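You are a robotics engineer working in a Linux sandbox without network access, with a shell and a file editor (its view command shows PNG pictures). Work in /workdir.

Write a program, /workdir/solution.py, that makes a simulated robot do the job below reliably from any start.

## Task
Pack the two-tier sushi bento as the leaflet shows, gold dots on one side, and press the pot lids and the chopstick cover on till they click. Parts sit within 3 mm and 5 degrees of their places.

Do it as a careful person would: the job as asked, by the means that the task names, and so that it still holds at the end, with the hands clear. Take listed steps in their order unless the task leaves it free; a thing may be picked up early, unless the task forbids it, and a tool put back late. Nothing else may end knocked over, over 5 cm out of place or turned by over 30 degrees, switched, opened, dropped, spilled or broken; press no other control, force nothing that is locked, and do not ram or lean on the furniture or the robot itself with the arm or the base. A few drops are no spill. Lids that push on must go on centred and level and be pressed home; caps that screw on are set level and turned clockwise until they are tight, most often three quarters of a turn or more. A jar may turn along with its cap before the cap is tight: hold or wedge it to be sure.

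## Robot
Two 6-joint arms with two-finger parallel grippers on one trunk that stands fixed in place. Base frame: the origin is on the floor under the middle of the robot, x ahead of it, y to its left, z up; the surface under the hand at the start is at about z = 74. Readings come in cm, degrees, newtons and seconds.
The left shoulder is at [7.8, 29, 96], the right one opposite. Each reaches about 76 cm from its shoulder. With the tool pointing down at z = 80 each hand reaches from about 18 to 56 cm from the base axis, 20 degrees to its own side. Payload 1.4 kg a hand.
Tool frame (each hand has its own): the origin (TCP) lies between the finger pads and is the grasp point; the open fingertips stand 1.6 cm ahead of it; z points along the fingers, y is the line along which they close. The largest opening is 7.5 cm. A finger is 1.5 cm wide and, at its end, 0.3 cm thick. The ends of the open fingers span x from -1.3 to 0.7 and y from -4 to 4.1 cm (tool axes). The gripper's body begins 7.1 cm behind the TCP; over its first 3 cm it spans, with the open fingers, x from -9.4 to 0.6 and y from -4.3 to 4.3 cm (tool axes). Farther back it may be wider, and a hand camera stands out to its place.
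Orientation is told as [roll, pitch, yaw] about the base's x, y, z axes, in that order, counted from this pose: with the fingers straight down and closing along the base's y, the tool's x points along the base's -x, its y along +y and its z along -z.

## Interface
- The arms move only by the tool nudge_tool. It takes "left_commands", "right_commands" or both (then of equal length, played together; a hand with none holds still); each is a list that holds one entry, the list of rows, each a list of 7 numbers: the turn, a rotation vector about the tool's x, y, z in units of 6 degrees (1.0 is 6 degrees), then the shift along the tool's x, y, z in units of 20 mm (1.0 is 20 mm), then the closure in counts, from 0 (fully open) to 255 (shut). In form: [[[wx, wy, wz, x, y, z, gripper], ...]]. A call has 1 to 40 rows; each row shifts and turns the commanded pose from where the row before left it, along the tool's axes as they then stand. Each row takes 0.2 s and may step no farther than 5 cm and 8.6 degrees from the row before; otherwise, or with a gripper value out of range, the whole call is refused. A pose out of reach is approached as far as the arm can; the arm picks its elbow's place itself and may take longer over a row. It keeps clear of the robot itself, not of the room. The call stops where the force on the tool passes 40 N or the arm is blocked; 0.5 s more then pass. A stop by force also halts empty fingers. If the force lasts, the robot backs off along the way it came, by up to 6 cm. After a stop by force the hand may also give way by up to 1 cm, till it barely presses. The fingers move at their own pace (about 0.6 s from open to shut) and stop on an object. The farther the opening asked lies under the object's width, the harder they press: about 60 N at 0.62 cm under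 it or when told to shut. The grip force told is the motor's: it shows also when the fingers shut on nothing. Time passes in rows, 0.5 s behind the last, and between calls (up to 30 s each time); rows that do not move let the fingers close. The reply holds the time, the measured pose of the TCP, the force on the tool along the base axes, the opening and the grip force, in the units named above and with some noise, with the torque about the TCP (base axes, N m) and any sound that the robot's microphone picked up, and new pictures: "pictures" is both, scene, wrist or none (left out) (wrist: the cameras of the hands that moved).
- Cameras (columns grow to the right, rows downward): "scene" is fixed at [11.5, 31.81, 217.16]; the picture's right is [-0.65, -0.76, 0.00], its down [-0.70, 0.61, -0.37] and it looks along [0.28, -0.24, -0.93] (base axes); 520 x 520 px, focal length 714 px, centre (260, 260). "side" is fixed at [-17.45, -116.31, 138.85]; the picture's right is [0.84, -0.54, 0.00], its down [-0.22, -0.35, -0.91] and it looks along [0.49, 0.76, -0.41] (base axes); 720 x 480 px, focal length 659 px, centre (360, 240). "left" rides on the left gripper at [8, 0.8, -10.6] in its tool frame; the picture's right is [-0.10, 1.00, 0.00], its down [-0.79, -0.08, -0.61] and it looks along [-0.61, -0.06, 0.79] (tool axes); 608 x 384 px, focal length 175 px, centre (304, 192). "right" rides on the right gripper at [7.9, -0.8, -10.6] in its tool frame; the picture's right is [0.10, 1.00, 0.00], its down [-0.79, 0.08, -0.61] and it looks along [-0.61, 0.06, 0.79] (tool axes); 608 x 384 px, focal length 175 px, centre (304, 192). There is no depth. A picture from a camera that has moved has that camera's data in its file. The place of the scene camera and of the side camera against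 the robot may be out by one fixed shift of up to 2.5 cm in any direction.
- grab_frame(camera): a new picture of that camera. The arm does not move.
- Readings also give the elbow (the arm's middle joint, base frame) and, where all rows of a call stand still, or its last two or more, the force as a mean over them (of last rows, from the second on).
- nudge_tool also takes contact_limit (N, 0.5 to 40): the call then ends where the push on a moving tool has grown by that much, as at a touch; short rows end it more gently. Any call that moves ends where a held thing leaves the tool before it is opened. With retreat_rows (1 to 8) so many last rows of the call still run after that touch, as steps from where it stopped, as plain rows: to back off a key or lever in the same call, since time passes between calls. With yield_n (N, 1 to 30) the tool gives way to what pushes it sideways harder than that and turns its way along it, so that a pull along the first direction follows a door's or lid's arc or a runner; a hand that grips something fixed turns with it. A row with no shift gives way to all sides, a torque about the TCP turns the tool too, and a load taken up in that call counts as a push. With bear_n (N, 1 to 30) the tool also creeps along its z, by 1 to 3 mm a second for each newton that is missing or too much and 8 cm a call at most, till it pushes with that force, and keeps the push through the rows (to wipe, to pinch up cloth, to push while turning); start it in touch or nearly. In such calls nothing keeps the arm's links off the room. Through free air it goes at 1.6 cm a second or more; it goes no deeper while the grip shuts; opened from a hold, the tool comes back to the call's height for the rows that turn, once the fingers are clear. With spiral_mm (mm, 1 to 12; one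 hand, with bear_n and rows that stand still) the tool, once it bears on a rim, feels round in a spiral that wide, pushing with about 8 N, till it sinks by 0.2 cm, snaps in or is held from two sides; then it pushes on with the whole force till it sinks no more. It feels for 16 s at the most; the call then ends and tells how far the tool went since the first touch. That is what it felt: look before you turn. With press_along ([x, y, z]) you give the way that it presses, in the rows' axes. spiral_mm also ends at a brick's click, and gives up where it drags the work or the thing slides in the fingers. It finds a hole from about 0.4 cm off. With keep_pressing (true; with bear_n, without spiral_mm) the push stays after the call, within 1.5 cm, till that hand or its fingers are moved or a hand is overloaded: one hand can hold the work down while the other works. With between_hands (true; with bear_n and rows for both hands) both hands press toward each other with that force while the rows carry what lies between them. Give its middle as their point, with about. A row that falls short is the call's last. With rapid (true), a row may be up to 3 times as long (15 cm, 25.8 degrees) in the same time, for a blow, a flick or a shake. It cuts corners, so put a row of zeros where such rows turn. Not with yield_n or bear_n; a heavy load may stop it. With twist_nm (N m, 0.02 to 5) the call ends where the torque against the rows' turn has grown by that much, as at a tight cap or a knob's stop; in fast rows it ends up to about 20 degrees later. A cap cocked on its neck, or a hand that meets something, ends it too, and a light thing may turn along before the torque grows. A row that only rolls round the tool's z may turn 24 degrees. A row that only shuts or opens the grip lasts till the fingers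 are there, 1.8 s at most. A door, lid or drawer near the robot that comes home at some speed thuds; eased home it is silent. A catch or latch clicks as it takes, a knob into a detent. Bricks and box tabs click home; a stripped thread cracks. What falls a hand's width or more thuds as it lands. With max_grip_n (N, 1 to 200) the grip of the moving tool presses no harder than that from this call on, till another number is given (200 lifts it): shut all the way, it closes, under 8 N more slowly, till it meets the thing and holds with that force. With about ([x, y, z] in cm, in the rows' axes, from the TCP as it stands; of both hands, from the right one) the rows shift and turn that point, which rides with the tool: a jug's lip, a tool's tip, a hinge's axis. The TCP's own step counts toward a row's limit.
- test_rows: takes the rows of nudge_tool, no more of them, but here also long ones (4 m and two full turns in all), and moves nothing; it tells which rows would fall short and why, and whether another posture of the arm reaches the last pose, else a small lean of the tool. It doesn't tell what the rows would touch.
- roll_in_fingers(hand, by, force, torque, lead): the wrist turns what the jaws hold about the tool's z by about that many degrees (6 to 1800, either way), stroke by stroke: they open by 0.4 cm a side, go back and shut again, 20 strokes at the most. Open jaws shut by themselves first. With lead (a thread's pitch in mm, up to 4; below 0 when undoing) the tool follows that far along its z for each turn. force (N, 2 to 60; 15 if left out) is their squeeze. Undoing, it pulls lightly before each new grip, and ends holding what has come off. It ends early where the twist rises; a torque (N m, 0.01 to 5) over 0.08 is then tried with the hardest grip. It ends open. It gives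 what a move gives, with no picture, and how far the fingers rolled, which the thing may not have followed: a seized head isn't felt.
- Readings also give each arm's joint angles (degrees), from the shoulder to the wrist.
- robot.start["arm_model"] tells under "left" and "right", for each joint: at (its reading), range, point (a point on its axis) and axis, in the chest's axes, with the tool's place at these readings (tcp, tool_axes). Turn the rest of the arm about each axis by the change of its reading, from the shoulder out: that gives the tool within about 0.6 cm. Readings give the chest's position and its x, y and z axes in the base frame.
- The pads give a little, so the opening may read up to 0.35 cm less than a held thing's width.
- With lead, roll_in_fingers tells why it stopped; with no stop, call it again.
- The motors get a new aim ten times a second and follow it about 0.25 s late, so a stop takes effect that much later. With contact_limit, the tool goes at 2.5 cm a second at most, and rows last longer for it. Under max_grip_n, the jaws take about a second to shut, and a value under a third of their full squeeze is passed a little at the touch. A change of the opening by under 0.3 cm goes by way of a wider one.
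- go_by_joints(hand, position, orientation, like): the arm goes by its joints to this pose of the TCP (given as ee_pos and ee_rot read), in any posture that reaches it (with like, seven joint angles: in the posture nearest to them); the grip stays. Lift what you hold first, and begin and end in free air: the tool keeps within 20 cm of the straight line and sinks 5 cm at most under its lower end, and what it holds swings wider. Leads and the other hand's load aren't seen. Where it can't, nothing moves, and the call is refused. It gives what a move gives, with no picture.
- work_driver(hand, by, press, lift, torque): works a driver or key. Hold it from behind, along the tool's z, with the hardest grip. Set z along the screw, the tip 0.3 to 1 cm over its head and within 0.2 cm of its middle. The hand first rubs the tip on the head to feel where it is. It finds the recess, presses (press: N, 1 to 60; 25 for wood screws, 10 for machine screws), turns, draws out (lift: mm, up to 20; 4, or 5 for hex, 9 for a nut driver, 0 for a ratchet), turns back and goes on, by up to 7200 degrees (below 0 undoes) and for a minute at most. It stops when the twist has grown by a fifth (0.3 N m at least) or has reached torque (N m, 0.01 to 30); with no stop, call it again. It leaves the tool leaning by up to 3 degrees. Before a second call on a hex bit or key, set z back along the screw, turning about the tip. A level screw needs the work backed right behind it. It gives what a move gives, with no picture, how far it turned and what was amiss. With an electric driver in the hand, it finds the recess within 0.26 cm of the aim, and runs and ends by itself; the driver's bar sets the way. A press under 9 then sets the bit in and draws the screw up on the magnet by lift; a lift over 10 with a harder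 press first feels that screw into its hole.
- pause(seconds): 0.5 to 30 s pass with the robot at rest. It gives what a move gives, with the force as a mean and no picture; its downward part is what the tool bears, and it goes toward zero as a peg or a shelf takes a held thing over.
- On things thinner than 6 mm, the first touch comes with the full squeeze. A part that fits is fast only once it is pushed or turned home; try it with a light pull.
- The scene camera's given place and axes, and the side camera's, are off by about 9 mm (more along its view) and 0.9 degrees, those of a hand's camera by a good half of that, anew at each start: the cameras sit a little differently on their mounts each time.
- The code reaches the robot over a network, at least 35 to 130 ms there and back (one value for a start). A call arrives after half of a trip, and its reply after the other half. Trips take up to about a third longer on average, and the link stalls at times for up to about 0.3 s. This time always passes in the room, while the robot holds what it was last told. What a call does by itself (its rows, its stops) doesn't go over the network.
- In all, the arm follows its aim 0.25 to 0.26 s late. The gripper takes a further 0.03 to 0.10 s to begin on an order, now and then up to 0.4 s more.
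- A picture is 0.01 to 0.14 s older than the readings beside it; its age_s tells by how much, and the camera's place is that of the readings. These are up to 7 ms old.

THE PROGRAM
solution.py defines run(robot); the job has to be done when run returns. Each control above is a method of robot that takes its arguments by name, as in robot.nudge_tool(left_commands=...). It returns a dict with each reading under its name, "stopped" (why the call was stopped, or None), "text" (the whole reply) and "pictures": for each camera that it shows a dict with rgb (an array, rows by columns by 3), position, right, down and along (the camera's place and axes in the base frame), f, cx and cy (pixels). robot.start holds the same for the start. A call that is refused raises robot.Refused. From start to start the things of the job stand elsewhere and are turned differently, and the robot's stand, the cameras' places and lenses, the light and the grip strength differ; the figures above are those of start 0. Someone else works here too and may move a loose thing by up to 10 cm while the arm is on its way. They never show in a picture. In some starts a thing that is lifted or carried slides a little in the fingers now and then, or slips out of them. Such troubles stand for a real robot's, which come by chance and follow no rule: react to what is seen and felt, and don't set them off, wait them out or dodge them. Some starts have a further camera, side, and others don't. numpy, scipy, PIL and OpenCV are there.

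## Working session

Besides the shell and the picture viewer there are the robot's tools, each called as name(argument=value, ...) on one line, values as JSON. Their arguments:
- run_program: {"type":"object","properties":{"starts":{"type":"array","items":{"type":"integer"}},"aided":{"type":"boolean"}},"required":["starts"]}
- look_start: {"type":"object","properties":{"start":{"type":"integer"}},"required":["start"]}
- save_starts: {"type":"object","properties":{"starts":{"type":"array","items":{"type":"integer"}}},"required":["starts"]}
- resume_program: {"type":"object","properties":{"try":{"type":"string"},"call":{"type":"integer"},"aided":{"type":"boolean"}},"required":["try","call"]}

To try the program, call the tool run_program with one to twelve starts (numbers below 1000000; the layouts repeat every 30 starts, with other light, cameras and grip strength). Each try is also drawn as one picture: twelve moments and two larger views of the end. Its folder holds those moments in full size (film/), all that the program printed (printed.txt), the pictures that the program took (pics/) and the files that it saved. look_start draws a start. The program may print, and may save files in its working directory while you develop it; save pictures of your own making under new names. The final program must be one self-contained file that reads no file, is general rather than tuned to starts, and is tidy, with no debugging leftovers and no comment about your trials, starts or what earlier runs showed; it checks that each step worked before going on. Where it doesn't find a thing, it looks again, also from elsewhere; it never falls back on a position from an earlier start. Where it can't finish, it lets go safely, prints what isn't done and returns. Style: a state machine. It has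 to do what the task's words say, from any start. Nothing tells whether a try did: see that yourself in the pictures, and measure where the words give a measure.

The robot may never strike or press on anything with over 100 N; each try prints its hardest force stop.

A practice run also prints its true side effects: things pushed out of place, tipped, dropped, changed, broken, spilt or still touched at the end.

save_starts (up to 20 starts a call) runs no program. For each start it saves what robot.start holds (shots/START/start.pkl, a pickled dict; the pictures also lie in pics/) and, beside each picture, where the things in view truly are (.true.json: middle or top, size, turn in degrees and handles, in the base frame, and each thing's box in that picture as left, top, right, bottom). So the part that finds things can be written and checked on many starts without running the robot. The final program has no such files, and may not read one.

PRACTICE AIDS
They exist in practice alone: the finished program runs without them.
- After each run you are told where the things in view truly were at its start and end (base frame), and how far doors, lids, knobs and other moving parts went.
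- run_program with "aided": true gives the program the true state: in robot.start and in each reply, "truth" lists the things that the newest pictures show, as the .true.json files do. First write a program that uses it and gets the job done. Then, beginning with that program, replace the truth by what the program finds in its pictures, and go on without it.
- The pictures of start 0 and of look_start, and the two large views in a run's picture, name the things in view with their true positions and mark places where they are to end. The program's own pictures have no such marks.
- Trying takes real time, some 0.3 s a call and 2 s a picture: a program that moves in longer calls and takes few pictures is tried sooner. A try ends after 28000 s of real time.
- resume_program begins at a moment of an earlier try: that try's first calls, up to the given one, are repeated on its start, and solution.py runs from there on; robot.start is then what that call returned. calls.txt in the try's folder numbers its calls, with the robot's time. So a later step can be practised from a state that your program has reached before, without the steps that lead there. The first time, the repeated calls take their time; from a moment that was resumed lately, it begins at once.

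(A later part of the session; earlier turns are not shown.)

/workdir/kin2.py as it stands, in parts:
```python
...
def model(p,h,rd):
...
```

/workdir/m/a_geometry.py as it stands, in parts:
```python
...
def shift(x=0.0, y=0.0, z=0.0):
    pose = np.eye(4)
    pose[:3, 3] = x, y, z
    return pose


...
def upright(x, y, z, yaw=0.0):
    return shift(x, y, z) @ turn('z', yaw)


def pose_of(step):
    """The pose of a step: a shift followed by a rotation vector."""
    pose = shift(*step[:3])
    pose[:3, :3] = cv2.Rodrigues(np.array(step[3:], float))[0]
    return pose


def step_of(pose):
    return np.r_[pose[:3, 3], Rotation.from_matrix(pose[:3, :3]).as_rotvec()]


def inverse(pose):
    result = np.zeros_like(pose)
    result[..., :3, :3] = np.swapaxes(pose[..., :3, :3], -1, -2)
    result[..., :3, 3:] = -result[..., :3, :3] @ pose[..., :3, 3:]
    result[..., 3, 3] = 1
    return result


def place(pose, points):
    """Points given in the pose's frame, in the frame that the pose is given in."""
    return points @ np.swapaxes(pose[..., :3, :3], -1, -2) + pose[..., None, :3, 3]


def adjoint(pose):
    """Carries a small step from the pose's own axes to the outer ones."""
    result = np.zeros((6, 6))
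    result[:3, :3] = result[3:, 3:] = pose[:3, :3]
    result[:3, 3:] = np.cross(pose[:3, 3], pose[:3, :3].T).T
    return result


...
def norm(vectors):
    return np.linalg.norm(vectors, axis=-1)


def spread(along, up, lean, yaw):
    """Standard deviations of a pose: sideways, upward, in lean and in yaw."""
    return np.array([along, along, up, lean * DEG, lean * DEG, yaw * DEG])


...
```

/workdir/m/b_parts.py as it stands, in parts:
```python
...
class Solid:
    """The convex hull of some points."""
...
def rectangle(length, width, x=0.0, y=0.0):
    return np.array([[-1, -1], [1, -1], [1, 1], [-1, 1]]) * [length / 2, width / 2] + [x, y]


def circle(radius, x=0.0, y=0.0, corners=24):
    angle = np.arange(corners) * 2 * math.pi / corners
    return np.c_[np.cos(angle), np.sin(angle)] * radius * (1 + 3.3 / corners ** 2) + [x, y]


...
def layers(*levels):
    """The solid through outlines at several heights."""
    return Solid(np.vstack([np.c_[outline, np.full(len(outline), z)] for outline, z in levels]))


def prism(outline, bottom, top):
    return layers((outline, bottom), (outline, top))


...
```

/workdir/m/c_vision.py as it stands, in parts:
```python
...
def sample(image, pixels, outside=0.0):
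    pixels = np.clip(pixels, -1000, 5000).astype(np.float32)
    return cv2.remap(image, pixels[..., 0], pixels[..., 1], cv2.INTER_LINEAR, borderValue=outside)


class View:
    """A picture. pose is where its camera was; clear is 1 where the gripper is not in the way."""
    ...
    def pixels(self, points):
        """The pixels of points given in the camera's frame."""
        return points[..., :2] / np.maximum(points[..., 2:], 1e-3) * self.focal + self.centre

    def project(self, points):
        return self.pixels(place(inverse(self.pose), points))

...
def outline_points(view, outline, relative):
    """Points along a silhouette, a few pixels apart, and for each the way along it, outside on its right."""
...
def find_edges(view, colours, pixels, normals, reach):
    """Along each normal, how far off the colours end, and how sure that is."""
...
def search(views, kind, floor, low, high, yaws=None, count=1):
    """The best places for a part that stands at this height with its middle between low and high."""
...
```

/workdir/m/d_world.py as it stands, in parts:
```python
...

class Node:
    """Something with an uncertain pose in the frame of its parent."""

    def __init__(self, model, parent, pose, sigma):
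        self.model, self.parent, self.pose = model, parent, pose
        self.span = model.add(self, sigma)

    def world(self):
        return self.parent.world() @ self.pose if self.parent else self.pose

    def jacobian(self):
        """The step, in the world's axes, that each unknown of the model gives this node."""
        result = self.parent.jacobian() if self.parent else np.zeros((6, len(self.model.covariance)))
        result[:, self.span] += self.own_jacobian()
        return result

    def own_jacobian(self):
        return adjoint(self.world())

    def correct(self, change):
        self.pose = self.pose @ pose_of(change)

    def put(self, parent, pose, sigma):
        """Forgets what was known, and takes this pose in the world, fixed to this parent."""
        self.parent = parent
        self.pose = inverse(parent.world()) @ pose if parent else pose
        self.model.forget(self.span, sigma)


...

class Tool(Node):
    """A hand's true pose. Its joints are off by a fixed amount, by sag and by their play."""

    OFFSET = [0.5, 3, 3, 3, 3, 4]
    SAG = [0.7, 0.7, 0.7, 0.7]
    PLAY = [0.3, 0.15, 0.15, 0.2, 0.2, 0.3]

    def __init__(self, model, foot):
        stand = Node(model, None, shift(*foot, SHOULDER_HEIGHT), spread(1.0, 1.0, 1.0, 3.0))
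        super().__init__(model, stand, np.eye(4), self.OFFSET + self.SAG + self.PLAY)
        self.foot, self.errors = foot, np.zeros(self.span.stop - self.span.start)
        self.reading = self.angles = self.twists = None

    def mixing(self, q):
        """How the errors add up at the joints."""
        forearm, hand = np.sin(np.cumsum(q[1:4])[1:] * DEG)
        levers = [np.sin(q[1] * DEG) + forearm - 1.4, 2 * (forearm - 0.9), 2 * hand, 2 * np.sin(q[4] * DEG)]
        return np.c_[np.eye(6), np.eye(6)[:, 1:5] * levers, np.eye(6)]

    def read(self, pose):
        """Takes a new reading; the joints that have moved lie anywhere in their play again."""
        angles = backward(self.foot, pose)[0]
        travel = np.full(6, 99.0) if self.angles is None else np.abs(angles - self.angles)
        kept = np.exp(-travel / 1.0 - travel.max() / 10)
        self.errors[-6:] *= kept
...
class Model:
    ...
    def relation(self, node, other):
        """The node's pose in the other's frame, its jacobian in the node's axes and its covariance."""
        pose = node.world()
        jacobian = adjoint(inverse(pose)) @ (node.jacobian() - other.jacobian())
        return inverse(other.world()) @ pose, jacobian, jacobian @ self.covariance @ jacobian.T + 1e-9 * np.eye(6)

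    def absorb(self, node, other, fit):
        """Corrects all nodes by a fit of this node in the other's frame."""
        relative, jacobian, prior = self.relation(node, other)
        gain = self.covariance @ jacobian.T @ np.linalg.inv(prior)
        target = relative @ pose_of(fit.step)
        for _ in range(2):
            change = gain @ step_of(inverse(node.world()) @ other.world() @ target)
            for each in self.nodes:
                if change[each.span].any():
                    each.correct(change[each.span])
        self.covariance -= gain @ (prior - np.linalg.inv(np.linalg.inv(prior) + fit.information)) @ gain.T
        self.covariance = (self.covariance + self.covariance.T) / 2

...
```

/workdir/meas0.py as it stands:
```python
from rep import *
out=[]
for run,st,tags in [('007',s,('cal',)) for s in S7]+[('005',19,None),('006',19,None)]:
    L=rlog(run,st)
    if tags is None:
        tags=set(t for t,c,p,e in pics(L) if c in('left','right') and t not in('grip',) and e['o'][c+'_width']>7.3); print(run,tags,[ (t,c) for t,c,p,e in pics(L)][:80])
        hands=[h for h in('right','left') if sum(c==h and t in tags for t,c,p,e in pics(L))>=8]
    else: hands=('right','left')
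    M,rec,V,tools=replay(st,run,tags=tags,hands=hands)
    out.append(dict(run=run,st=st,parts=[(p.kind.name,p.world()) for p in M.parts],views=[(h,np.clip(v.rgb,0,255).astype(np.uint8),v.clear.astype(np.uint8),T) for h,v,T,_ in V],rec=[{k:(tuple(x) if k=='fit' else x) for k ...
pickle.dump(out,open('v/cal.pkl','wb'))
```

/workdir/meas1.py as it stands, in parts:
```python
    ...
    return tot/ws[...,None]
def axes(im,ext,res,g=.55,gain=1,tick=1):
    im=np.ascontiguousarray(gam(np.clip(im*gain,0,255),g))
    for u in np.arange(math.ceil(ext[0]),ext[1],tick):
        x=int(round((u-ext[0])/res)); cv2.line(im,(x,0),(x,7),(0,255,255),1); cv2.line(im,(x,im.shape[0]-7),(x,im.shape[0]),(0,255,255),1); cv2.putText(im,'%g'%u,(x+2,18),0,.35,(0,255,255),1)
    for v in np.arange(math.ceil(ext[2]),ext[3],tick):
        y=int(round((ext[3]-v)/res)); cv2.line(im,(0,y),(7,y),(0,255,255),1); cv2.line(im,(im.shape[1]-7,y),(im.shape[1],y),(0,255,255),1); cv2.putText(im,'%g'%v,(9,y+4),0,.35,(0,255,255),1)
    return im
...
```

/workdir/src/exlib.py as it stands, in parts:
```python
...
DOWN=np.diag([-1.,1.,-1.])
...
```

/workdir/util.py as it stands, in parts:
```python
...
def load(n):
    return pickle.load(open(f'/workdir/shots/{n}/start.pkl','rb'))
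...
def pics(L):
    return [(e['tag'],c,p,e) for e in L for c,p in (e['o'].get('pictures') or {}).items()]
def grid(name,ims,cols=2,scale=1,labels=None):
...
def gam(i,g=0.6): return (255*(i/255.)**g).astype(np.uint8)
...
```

View /workdir/v/a.png

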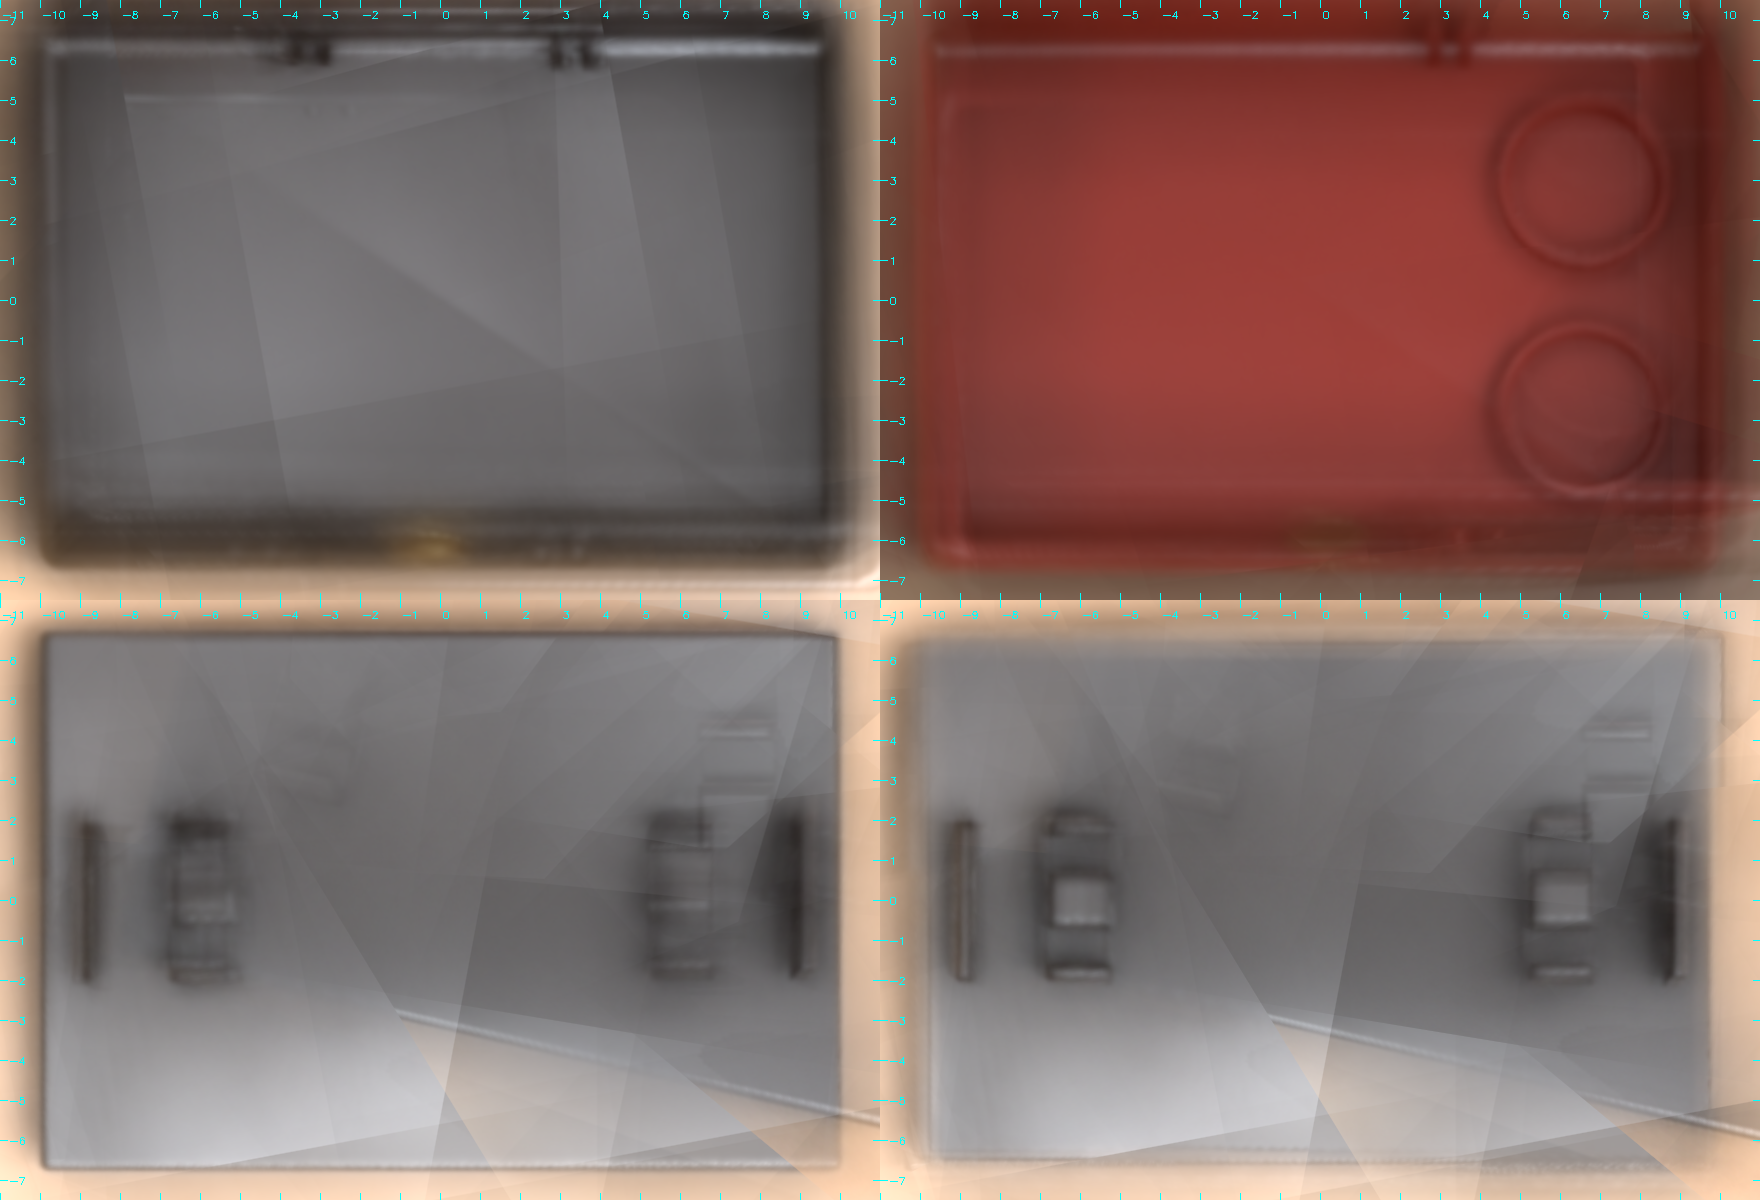

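```bash
cd /workdir && python - <<'EOF'
s=open('m/d_world.py').read()
old=s[s.index('class Tool(Node):'):s.index('    def mixing(self, q):')]
new='''class Tool(Node):
    """A hand's true pose. Its joints are off by a fixed amount, by sag and by their play, yet the
    fingertips are read nearly right in the middle of the arm's range."""

    OFFSET = [0.1, 1, 1, 3.5, 3, 5]
    SAG = [0.4, 0.4, 0.4, 0.4]
    PLAY = [0.3, 0.15, 0.15, 0.2, 0.2, 0.3]

    def __init__(self, model, foot):
        stand = Node(model, None, shift(*foot, SHOULDER_HEIGHT), spread(1.5, 0.7, 0.8, 1.2))
        super().__init__(model, stand, np.eye(4), self.OFFSET + self.SAG + self.PLAY)
        self.foot, self.errors = foot, np.zeros(self.span.stop - self.span.start)
        self.reading = self.angles = self.twists = None
        self.read(shift(foot[0] + 35, foot[1], TABLE + 6) @ DOWN)
        model.absorb(self, None, Fit(np.zeros(6), np.diag([10.0] * 3 + [0.0] * 3), 0, 0))

'''
s=s.replace(old,new)
s=s.replace('''        pose = node.world()
        jacobian = adjoint(inverse(pose)) @ (node.jacobian() - other.jacobian())
        return inverse(other.world()) @ pose, jacobian, jacobian @ self.covariance @ jacobian.T + 1e-9 * np.eye(6)
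''','''        pose = node.world()
        jacobian = adjoint(inverse(pose)) @ (node.jacobian() - (other.jacobian() if other else 0))
        return inverse(frame(other)) @ pose, jacobian, jacobian @ self.covariance @ jacobian.T + 1e-9 * np.eye(6)
''')
s=s.replace("change = gain @ step_of(inverse(node.world()) @ other.world() @ target)","change = gain @ step_of(inverse(node.world()) @ frame(other) @ target)")
s=s.replace('''class Node:
    """Something''','''def frame(node):
    return node.world() if node else np.eye(4)


class Node:
    """Something''')
s=s.replace("return self.parent.world() @ self.pose if self.parent else self.pose","return frame(self.parent) @ self.pose")
s=s.replace("self.pose = inverse(parent.world()) @ pose if parent else pose","self.pose = inverse(frame(parent)) @ pose")
open('m/d_world.py','w').write(s)
s=open('meas0.py').read().replace("t not in('grip',)","t not in('grip','start')").replace("; print(run,tags,[ (t,c) for t,c,p,e in pics(L)][:80])","").replace("+[('005',19,None),('006',19,None)]","+[('005',19,None)]")
s=s.replace("pickle.dump(out,open('v/cal.pkl','wb'))","for d in out: pickle.dump(d,open('v/cal_%s_%d.pkl'%(d['run'],d['st']),'wb'))")
open('meas0.py','w').write(s)
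EOF
rm v/cal.pkl; export OMP_NUM_THREADS=1 OPENBLAS_NUM_THREADS=1; time python meas0.py
```

```text
0 r [-0.    0.47  0.54 -0.65  0.5   0.09  0.23  0.04  0.29 -0.17] [-0.09 -0.04 -0.07 -0.19 -1.05 -0.14]
0 l [-0.    0.26  0.48  0.55  1.3   8.71  0.13 -0.03  0.35 -0.1 ] [ 0.35  0.33 -0.12  0.03 -0.74 -0.21]
3 r [ 0.    0.72 -0.07 -0.15 -0.89  3.16  0.14 -0.04  0.21 -0.08] [-0.18  0.26 -0.01  0.02 -0.79  0.4 ]
3 l [ 0.    0.6  -0.25  3.12 -1.05  1.04  0.67 -0.25  0.43 -0.12] [ 1.05  0.07 -0.62  0.23 -1.11  0.49]
7 r [ 0.    0.78 -0.55 -0.18 -2.08 -0.16  0.2  -0.03  0.19 -0.27] [-0.38  0.26 -0.18  0.14 -0.86  0.53]
7 l [ 0.01  0.65 -0.11 -1.65 -3.   -2.9   0.13  0.03  0.3  -0.29] [-0.79  0.27  0.02 -0.04 -0.78  0.75]
12 r [-0.    0.5   0.39 -0.79  0.26 -1.51  0.19  0.01  0.13 -0.25] [-0.19 -0.03 -0.1  -0.01 -1.03 -0.12]
12 l [ 0.    1.03 -0.23  1.71 -1.44 -1.3   0.17  0.08  0.36 -0.34] [ 0.61  0.24 -0.22 -0.37 -0.94  0.42]
17 r [-0.    0.36 -0.    3.77  1.35  0.4   0.15  0.2   0.45 -0.21] [ 1.56 -0.1  -0.42 -0.06 -0.6  -0.19]
17 l [-0.    0.16 -0.63 -3.72 -1.14  2.61  0.14 -0.14  0.33  0.13] [-3.96 -0.15  0.32  0.59  0.28 -0.7 ]
24 r [ 0.    0.14  0.74 -3.49 -1.46  2.28  0.   -0.03  0.09 -0.2 ] [-1.24  0.27  0.19  0.3  -0.96  0.41]
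24 l [ 0.01  0.43 -0.35  0.17 -3.31  1.61  0.15 -0.    0.3  -0.4 ] [-0.25  0.33 -0.29  0.29 -0.9   1.14]
26 r [-0.    0.1   0.04  3.67  1.32  1.57  0.17  0.13  0.34 -0.42] [ 1.47 -0.04 -0.53  0.21 -0.6  -0.44]
26 l [ 0.    0.65  0.41  3.05 -1.6   0.18  0.26  0.05  0.38 -0.26] [ 1.24  0.3  -0.53  0.17 -1.4   0.47]
28 r [-0.    0.3   0.32  1.64  1.64  2.72  0.28 -0.04  0.23 -0.09] [ 0.74  0.1  -0.32 -0.21 -0.87 -0.58]
28 l [ 0.02  0.14  1.65 -3.61 -0.2  -2.07 -0.21 -0.05 -0.81 -1.46] [-3.06 -2.78  0.45 -0.28 -1.06  3.24]
19 r [-0.01  0.09  0.22  3.54  2.41  5.39  0.22 -0.13  0.45 -0.09] [ 1.46  0.24 -0.65 -0.12 -0.9  -1.1 ]
real	1m8.465s
user	1m0.365s
sys	0m2.707s
```

```bash
cd /workdir && cat > meas2.py <<'EOF'
from lib import *
def dat(run,st): return pickle.load(open('v/cal_%s_%d.pkl'%(run,st),'rb'))
def pose(d,name,k=0): return [p for n,p in d['parts'] if n==name][k]
def px(C,X):
    Y=place(inverse(C),np.atleast_2d(X)); return Y[:,:2]/np.maximum(Y[:,2:],1e-3)*175+[303.5,191.5],Y[:,2]
def crop(rgb,C,X,size,solids=(),out=440,g=.6,gain=1,lines=()):
    "virtual camera looking at X, world up = up"
    eye=C[:3,3]; z=(X-eye)/norm(X-eye); x=np.cross(z,UP); x/=norm(x); V=shift(*eye); V[:3,:3]=np.c_[x,np.cross(z,x),z]
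    f=out/size*norm(X-eye); K=np.array([[f,0,out/2],[0,f,out/2*.8],[0,0,1]]); K0=np.array([[175,0,303.5],[0,175,191.5],[0,0,1]])
    H=K0@C[:3,:3].T@V[:3,:3]@np.linalg.inv(K)
    im=cv2.warpPerspective(rgb,H,(out,int(out*.8)),flags=cv2.INTER_CUBIC|cv2.WARP_INVERSE_MAP); im=np.ascontiguousarray(gam(np.clip(im*float(gain),0,255),g))
    ov=im.copy()
    for e in [e for s in solids for e in s.edges]+list(lines):
        Y=place(inverse(V),np.array(e,float))@K.T
        if Y[:,2].min()>1: cv2.polylines(ov,[(np.clip(Y[:,:2]/Y[:,2:],-9999,9999)*16).astype(np.int32)],False,(0,255,255),1,cv2.LINE_AA,4)
    return cv2.addWeighted(im,.55,ov,.45,0)
def best(ds,P_of,X,n,minang=18,maxd=25,rad=2):
    c=[]
    for d in ds:
        P=P_of(d)
        for i,(h,rgb,clear,C) in enumerate(d['views']):
            if (d['st'],h) in ((17,'left'),(28,'left')): continue
            C=inverse(P)@C; uv,z=px(C,X+np.r_[np.eye(3),-np.eye(3)]*rad)
            if z.min()<2 or sample(clear.astype(np.float32),uv[None])[0].min()<1: continue
            c.append((norm(C[:3,3]-X)*z.mean()/norm(C[:3,3]-X),rgb,C,(d['st'],i)))
    c.sort(key=lambda a:a[0]); out=[]
    for a in c:
        u=(a[2][:3,3]-X)/norm(a[2][:3,3]-X)
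        if all(u@(b[2][:3,3]-X)/norm(b[2][:3,3]-X)<np.cos(minang*DEG) for b in out): out.append(a)
        if len(out)==n: break
    return out
if __name__=='__main__':
    ds=[dat('005',19)]+[dat('007',s) for s in (0,12,24,26)]
    ims=[];lab=[]
    for sx in (-1,1):
        S=[prism(rectangle(1.2,w,x=6*sx,y=y),.9,2.0) for y,w in((0,1.2),(1.75,.3),(-1.75,.3))]+[prism(rectangle(.3,4,x=8.9*sx),.9,2.5),prism(rectangle(20,13.5),.6,.9)]
        X=np.array([7.6*sx,0,1.5])
        for _,rgb,C,l in best(ds,lambda d:pose(d,'lid'),X,4):
            ims.append(crop(rgb,C,X,8,S,gain=2,g=.8)); lab.append(str(l)+str(C[:3,3].round(0)))
    grid('a',ims,4,labels=lab)
EOF
time python meas2.py
```

```text
real	0m1.521s
user	0m1.389s
sys	0m0.250s
```

View /workdir/v/a.png

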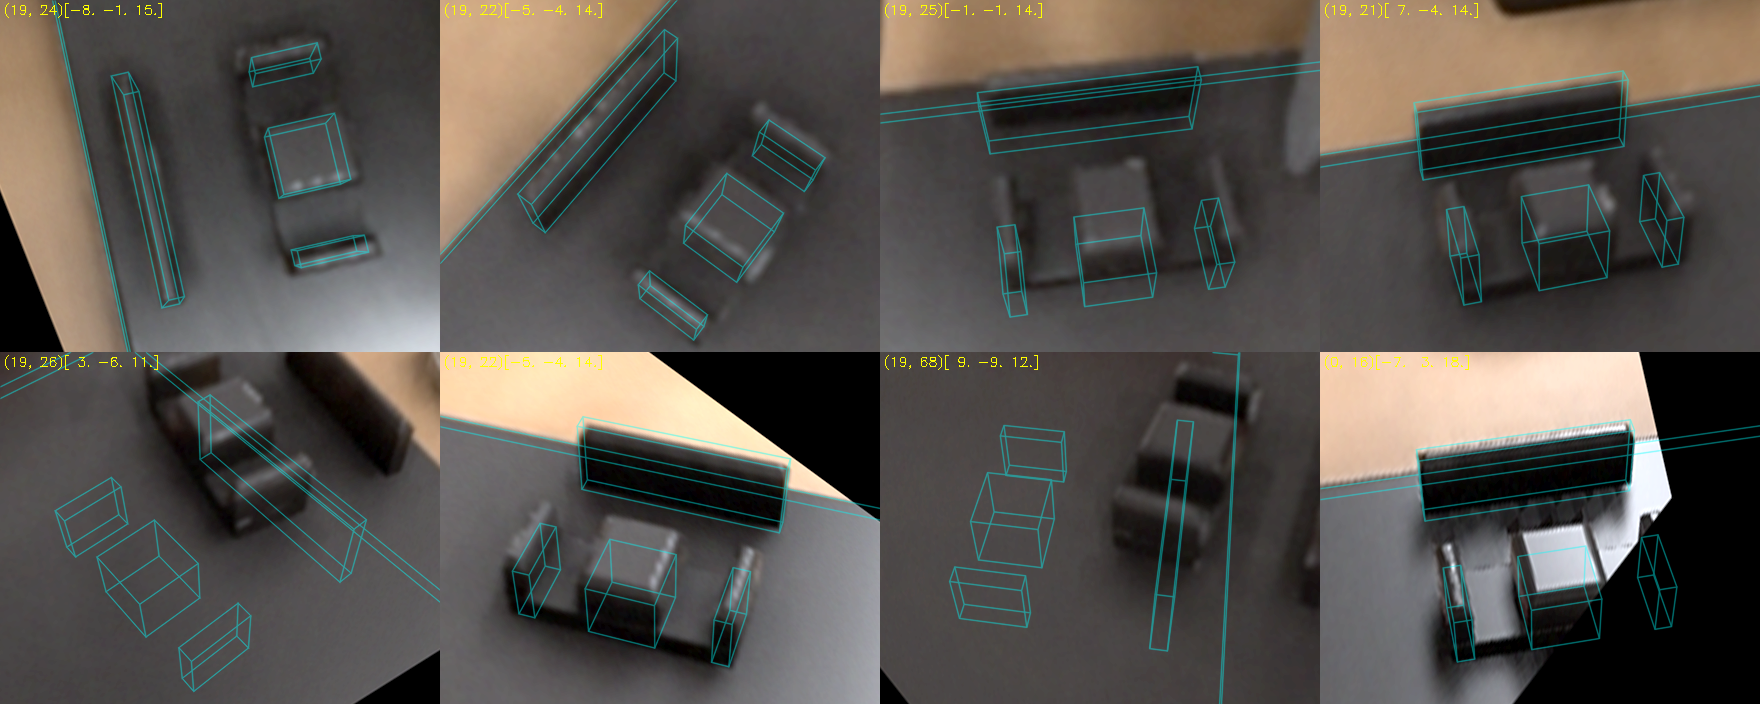

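```bash
cd /workdir && cat > meas3.py <<'EOF'
from meas2 import *
from scipy.optimize import least_squares
def mkview(rgb,clear,C):
    v=View.__new__(View); v.rgb=rgb.astype(np.float32); v.focal=175; v.centre=np.array([303.5,191.5]); v.pose=C; v.clear=clear.astype(np.float32)
    shade=np.minimum(np.sqrt(v.rgb)*(SHADES/18),SHADES-1).astype(np.int32); v.cell=(shade[...,0]*SHADES+shade[...,1])*SHADES+shade[...,2]; v.maps={}
    return v
def allviews(d): return [mkview(*v[1:]) for v in d['views'] if (d['st'],v[0]) not in ((17,'left'),(28,'left'))]
if __name__=='__main__':
    out={}; ims=[]
    for run,st in [('005',19)]+[('007',s) for s in (0,3,12,24,26)]:
        d=dat(run,st); V=allviews(d); B=pose(d,'black tier'); 
        c=place(B,np.array([[0,12,0]]))[0,:2]; hc=search(V,COVER,74,c-7,c+7)[0]
        P=pose(d,'peanut pot')[:2,3]; hl=search(V,POT_LID,74,np.array([15,-95]),np.array([75,-25]),count=4)
        print(st,'cover',np.round(hc,2),np.round(place(inverse(B),np.array([[hc.x,hc.y,74]]))[0],1),'lids',np.round([h[:3] for h in hl],2).tolist())
        out[st]=dict(cover=hc,lids=hl)
        if st in(19,0,12):
            xs=np.arange(-14,14,.05); ys=np.arange(-4,-26,-.05); X=place(B,np.stack([*np.meshgrid(xs,ys),np.full((len(ys),len(xs)),1.5)],-1).reshape(-1,3)); tot=0;ws=1e-20
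            for v in V:
                if norm(v.pose[:3,3]-X.mean(0))>25: continue
                uv=v.project(X).reshape(len(ys),len(xs),2); dd=v.pose[:3,3]-X; w=sample(v.clear,uv)*((dd[:,2]/norm(dd)**2*15)**6).reshape(uv.shape[:2]); tot=tot+sample(v.rgb,uv)*w[...,None]; ws=ws+w
            import meas1b; ims.append(meas1b.axes(tot/ws[...,None],(-14,14,-26,-4),.05,.8,tick=2))
    pickle.dump({k:dict(cover=tuple(v['cover']),lids=[tuple(h) for h in v['lids']]) for k,v in out.items()},open('v/extra.pkl','wb')); grid('a',ims,3)
EOF
python - <<'EOF'
s=open('/workdir/meas1.py').read()
open('/workdir/meas1b.py','w').write('from lib import *\n'+s[s.index('def axes'):s.index("if __name__")])
EOF
time python meas3.py
```

```text
19 cover [  0.86  51.26 -22.02  90.89] [-2.  14.   0.1] lids [[0.81, 19.62, -63.54], [0.78, 29.52, -66.4], [0.46, 64.94, -46.82], [0.4, 64.28, -27.9]]
0 cover [  0.72  63.75 -10.    86.34] [ 1.7 12.9  0.1] lids [[0.75, 43.82, -49.46], [0.72, 42.28, -61.12], [0.3, 75.06, -24.82], [0.28, 75.06, -28.12]]
3 cover [  0.77  62.6  -20.    86.34] [-2.6 13.3  0.1] lids [[0.81, 37.88, -64.86], [0.72, 62.74, -69.7], [0.4, 71.76, -45.94], [0.39, 72.64, -27.02]]
12 cover [  0.86  54.08 -15.62  90.89] [-1.1 14.9  0.1] lids [[0.73, 61.64, -58.7], [0.66, 31.94, -60.24], [0.51, 62.96, -38.68], [0.38, 63.4, -25.04]]
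24 cover [  0.72  61.94 -33.65  63.62] [ 1.1 15.4  0.1] lids [[0.73, 32.82, -78.72], [0.7, 46.68, -81.58], [0.48, 73.52, -47.7], [0.39, 73.3, -34.5]]
26 cover [  0.79  62.45 -36.48  95.43] [ 7.1 14.1  0.1] lids [[0.75, 41.18, -73.66], [0.71, 50.42, -80.26], [0.52, 70.44, -48.58], [0.4, 71.76, -24.82]]
real	0m13.592s
user	0m15.888s
sys	0m1.362s
```

View /workdir/v/a.png

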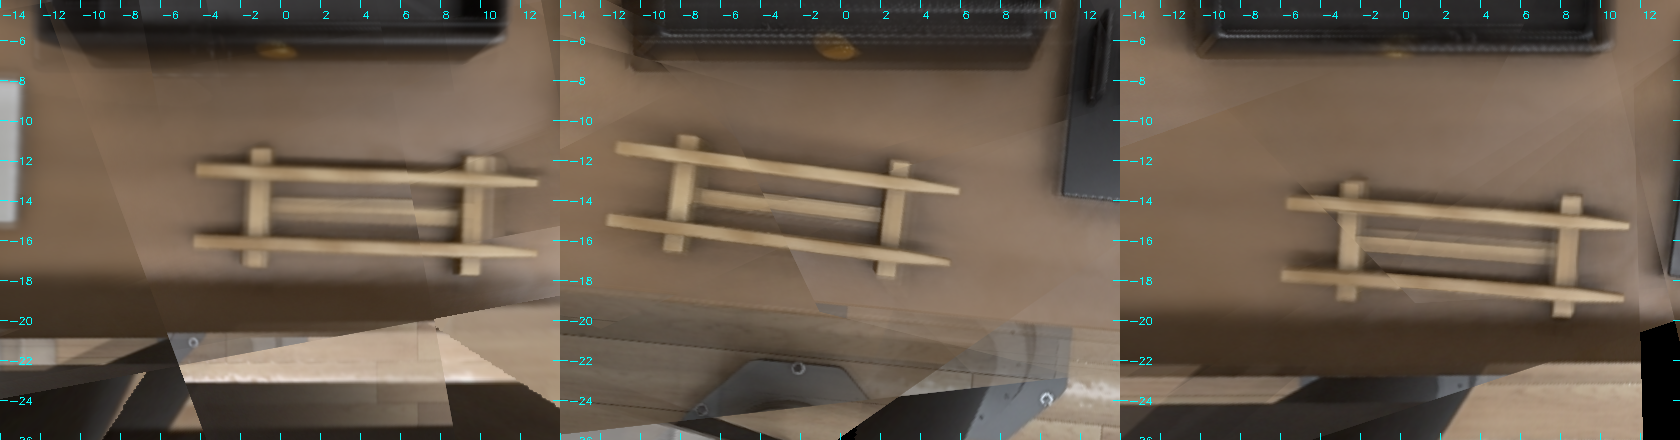

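```bash
cd /workdir && cat > meas4.py <<'EOF'
from meas3 import *
EX=pickle.load(open('v/extra.pkl','rb'))
def R3(o,z): return np.c_[o,np.full(len(o),z)]
def dimfit(inst,shape,p0,colours,psig,low=-99,high=99,maxd=26,sel=None,dsig=None):
    "inst: list of (views,pose); shape(p)->points"
    n=len(p0); x=np.zeros(n+6*len(inst)); sg=np.r_[dsig if dsig is not None else np.ones(n),np.tile(psig,len(inst))]
    for reach in (8,5,3,2,2):
        S=Solid(shape(p0+x[:n]*sg[:n])); obs=[]
        for k,(V,P) in enumerate(inst):
            Pk=P@pose_of((x*sg)[n+6*k:n+6*k+6])
            for v in V:
                rel=inverse(v.pose)@Pk
                if norm(rel[:3,3])>maxd or place(rel,S.points)[:,2].min()<3: continue
                pts,al=outline_points(v,Outline(S,colours,low,high),rel)
                if sel and len(pts): m=sel(pts); pts,al=pts[m],al[m]
                if len(pts)<8: continue
                u=v.pixels(place(rel,pts)); nn=np.cross(place(rel,pts),al@rel[:3,:3].T)[:,:2]; nn/=norm(nn)[:,None]
                off,sure=find_edges(v,colours,u,nn,reach); m=sure>.5
                if m.sum()>8: obs.append((k,v,(u+nn*off[:,None])[m],nn[m]))
        def res(x):
            y=x*sg; pts=shape(p0+y[:n]); out=[x]
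            for k,v,t,nn in obs:
                u=v.project(place(inst[k][1]@pose_of(y[n+6*k:n+6*k+6]),pts)); out.append(((t*nn).sum(1)-(nn@u.T).max(1))*.5)
            return np.concatenate(out)
        r=least_squares(res,x,loss='cauchy',f_scale=reach/8+.1,max_nfev=8); x=r.x
    y=x*sg; sd=np.sqrt(np.diag(np.linalg.inv(r.jac.T@r.jac)))*sg
    print(colours,'dims',(p0+y[:n]).round(3).tolist(),'sd',sd[:n].round(2),'views',len(obs),'mad',np.median(abs(r.fun))*2)
    return p0+y[:n],[P@pose_of(y[n+6*k:n+6*k+6]) for k,(V,P) in enumerate(inst)]
if __name__=='__main__':
    D={st:dat(run,st) for run,st in [('005',19)]+[('007',s) for s in (0,12,26)]}; V={st:allviews(d) for st,d in D.items()}; out={}
    flat=spread(.5,.02,.1,3)
    inst=[(V[s],upright(*EX[s]['cover'][1:3],74,EX[s]['cover'][3])) for s in D]
    out['cover']=dimfit(inst,lambda p:np.vstack([R3(rectangle(p[0],p[1]),0),R3(rectangle(p[0],p[1]),p[2])]),np.array([19,4.8,1.8]),RED,flat)
    inst=[(V[s],upright(*EX[s]['lids'][k][1:3],74)) for s in D for k in (0,1)]
    out['plid']=dimfit(inst,lambda p:R3(circle(p[0]),p[1]),np.array([1.9,.7]),('white',),spread(.5,.02,.1,.1),maxd=35)
    for name,col in (('peanut pot',('gold',)),('chilli pot',RED)):
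        inst=[(V[s],pose(D[s],name)) for s in D]
        out[name]=dimfit(inst,lambda p:np.vstack([R3(circle(p[0]),0),R3(circle(p[1]),p[2])]),np.array([1.7,1.7,2.2]),col,spread(.1,.02,.1,.1))
    inst=[]
    for s,cs in ((19,[(4.35,-12.85,-2),(4.25,-16.4,-2)]),(0,[(-2.6,-12.45,-7),(-3.05,-16.05,-7)]),(12,[(2.9,-14.7,-3.7),(2.65,-18.3,-3.7)])):
        inst+=[(V[s],pose(D[s],'black tier')@upright(x,y,1.0,a)) for x,y,a in cs]
    sq=lambda w,x,z:np.array([[x,a*w/2,z+b*w/2] for a in(-1,1) for b in(-1,1)])
    out['chop']=dimfit(inst,lambda p:np.vstack([sq(p[1],-p[0]/2,p[4]),sq(p[1],p[2],p[4]),sq(p[3],p[0]/2,p[4])]),np.array([17,.6,5.5,.3,.4]),('wood',),spread(.3,.02,.1,1),sel=lambda P:(np.abs(np.abs(P[:,0])-5.25)>1.0))
    pickle.dump(out,open('v/dims.pkl','wb'))
    ims=[]
    def show(Vs,P,S,X,size,n,**k):
        c=sorted([v for v in Vs if sample(v.clear,v.project(place(P,X[None]))[None])[0,0]>.99 and place(inverse(v.pose)@P,X[None])[0,2]>3],key=lambda v:norm(v.pose[:3,3]-place(P,X[None])[0]))[:n]
        for v in c: ims.append(crop(v.rgb.astype(np.uint8),inverse(P)@v.pose,X,size,S,**k))
    p,Ps=out['cover']; S=[prism(rectangle(p[0],p[1]),0,p[2])]
    show(V[19],Ps[0],S,np.array([8,0,1.]),9,2,g=.8); show(V[19],Ps[0],S,np.array([-8,0,1.]),9,2,g=.8)
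    p,Ps=out['plid']; S=[prism(circle(p[0]),0,p[1])]; show(V[19],Ps[0],S,np.array([0,0,.4]),7,2,g=1); show(V[19],Ps[1],S,np.array([0,0,.4]),7,2,g=1)
    for name in ('peanut pot','chilli pot'):
        p,Ps=out[name]; S=[layers((circle(p[0]),0),(circle(p[1]),p[2]))]; show(V[19],Ps[0],S,np.array([0,0,1.]),7,2,g=.9)
    p,Ps=out['chop']; S=[Solid(np.vstack([sq(p[1],-p[0]/2,p[4]),sq(p[1],p[2],p[4]),sq(p[3],p[0]/2,p[4])]))]
    show(V[19],Ps[0],S,np.array([6,-1,0.]),9,2,g=.9); show(V[19],Ps[0],S,np.array([-6,-1,0.]),9,2,g=.9)
    grid('a',ims,4)
EOF
export OMP_NUM_THREADS=1 OPENBLAS_NUM_THREADS=1; time python meas4.py
```

```text
('red', 'pink') dims [18.987, 4.687, 1.757] sd [0.14 0.08 0.17] views 12 mad 0.40293797843076096Traceback (most recent call last):
  File "/workdir/meas4.py", line 35, in <module>
    out['plid']=dimfit(inst,lambda p:R3(circle(p[0]),p[1]),np.array([1.9,.7]),('white',),spread(.5,.02,.1,.1),maxd=35)
                ~~~~~~^^^^^^^^^^^^^^^^^^^^^^^^^^^^^^^^^^^^^^^^^^^^^^^^^^^^^^^^^^^^^^^^^^^^^^^^^^^^^^^^^^^^^^^^^^^^^^^^
  File "/workdir/meas4.py", line 8, in dimfit
    S=Solid(shape(p0+x[:n]*sg[:n])); obs=[]
  File "all", line 158, in __init__
  File "scipy/spatial/_qhull.pyx", line 2492, in scipy.spatial._qhull.ConvexHull.__init__
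  File "scipy/spatial/_qhull.pyx", line 356, in scipy.spatial._qhull._Qhull.__init__
scipy.spatial._qhull.QhullError: QH6154 Qhull precision error: Initial simplex is flat (facet 1 is coplanar with the interior point)

While executing:  | qhull i Qt
Options selected for Qhull 2020.2.r 2020/08/31:
  run-id 1179106354  incidence  Qtriangulate  _pre-merge  _zero-centrum
  _max-width 3.8  Error-roundoff 2.7e-15  _one-merge 1.9e-14
  _near-inside 9.3e-14  Visible-distance 5.3e-15  U-max-coplanar 5.3e-15
  Width-outside 1.1e-14  _wide-facet 3.2e-14  _maxoutside 2.1e-14

The input to qhull appears to be less than 3 dimensional, or a
computation has overflowed.

Qhull could not construct a clearly convex simplex from points:
- p6(v4): 1.2e-16   1.9   0.7
- p18(v3): -3.5e-16  -1.9   0.7
- p0(v2):   1.9     0   0.7
- p12(v1):  -1.9 2.3e-16   0.7

The center point is coplanar with a facet, or a vertex is coplanar
with a neighboring facet.  The maximum round off error for
computing distances is 2.7e-15.  The center point, facets and distances
to the center point are as follows:

center point -5.551e-17 5.85e-17      0.7

facet p18 p0 p12 distance=    0
facet p6 p0 p12 distance=    0
facet p6 p18 p12 distance=    0
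facet p6 p18 p0 distance=    0

These points either have a maximum or minimum x-coordinate, or
they maximize the determinant for k coordinates.  Trial points
are first selected from points that maximize a coordinate.

The min and max coordinates for each dimension are:
  0:    -1.911     1.911  difference= 3.822
  1:    -1.911     1.911  difference= 3.822
  2:       0.7       0.7  difference=    0

If the input should be full dimensional, you have several options that
may determine an initial simplex:
  - use 'QJ'  to joggle the input and make it full dimensional
  - use 'QbB' to scale the points to the unit cube
  - use 'QR0' to randomly rotate the input for different maximum points
  - use 'Qs'  to search all points for the initial simplex
  - use 'En'  to specify a maximum roundoff error less than 2.7e-15.
  - trace execution with 'T3' to see the determinant for each point.

If the input is lower dimensional:
  - use 'QJ' to joggle the input and make it full dimensional
  - use 'Qbk:0Bk:0' to delete coordinate k from the input.  You should
    pick the coordinate with the least range.  The hull will have the
    correct topology.
  - determine the flat containing the points, rotate the points
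    into a coordinate plane, and delete the other coordinates.
  - add one or more points to make the input full dimensional.


real	0m3.564s
user	0m2.153s
sys	0m1.367s
```

View /workdir/v/a.png

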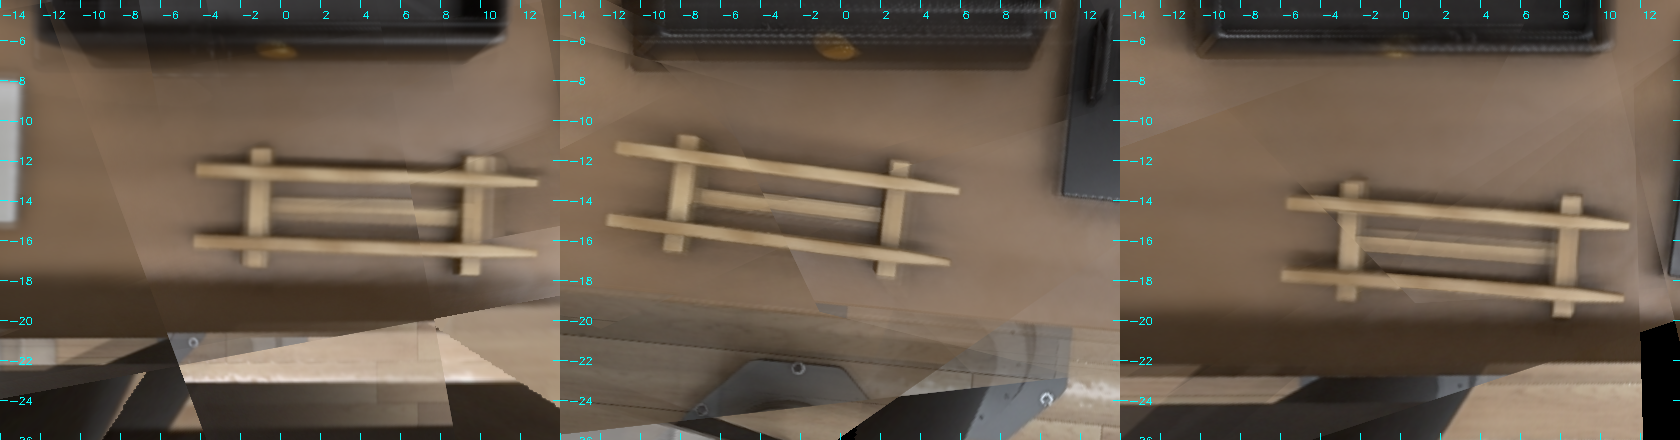

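```bash
cd /workdir && sed -i 's/lambda p:R3(circle(p\[0\]),p\[1\]),np.array(\[1.9,.7\])/lambda p:np.vstack([R3(circle(p[0]),p[1]),R3(circle(p[0]),p[1]-.02)]),np.array([1.9,.7])/' meas4.py && export OMP_NUM_THREADS=1 OPENBLAS_NUM_THREADS=1; python meas4.py 2>&1 | tail -12 | cut -c1-200
```

```text
('red', 'pink') dims [18.987, 4.687, 1.757] sd [0.14 0.08 0.17] views 12 mad 0.40293797843076096
('white',) dims [1.974, 1.126] sd [0.01 0.05] views 26 mad 0.21416148926773815
('gold',) dims [1.619, 1.641, 2.267] sd [0.03 0.03 0.08] views 12 mad 0.3494385143159775
('red', 'pink') dims [1.615, 1.674, 2.205] sd [0.02 0.03 0.06] views 10 mad 0.19047150638539279
('wood',) dims [16.883, 0.339, 5.509, 0.151, 0.617] sd [0.81 0.11 1.   0.16 0.32] views 4 mad 0.2556429282237076
```

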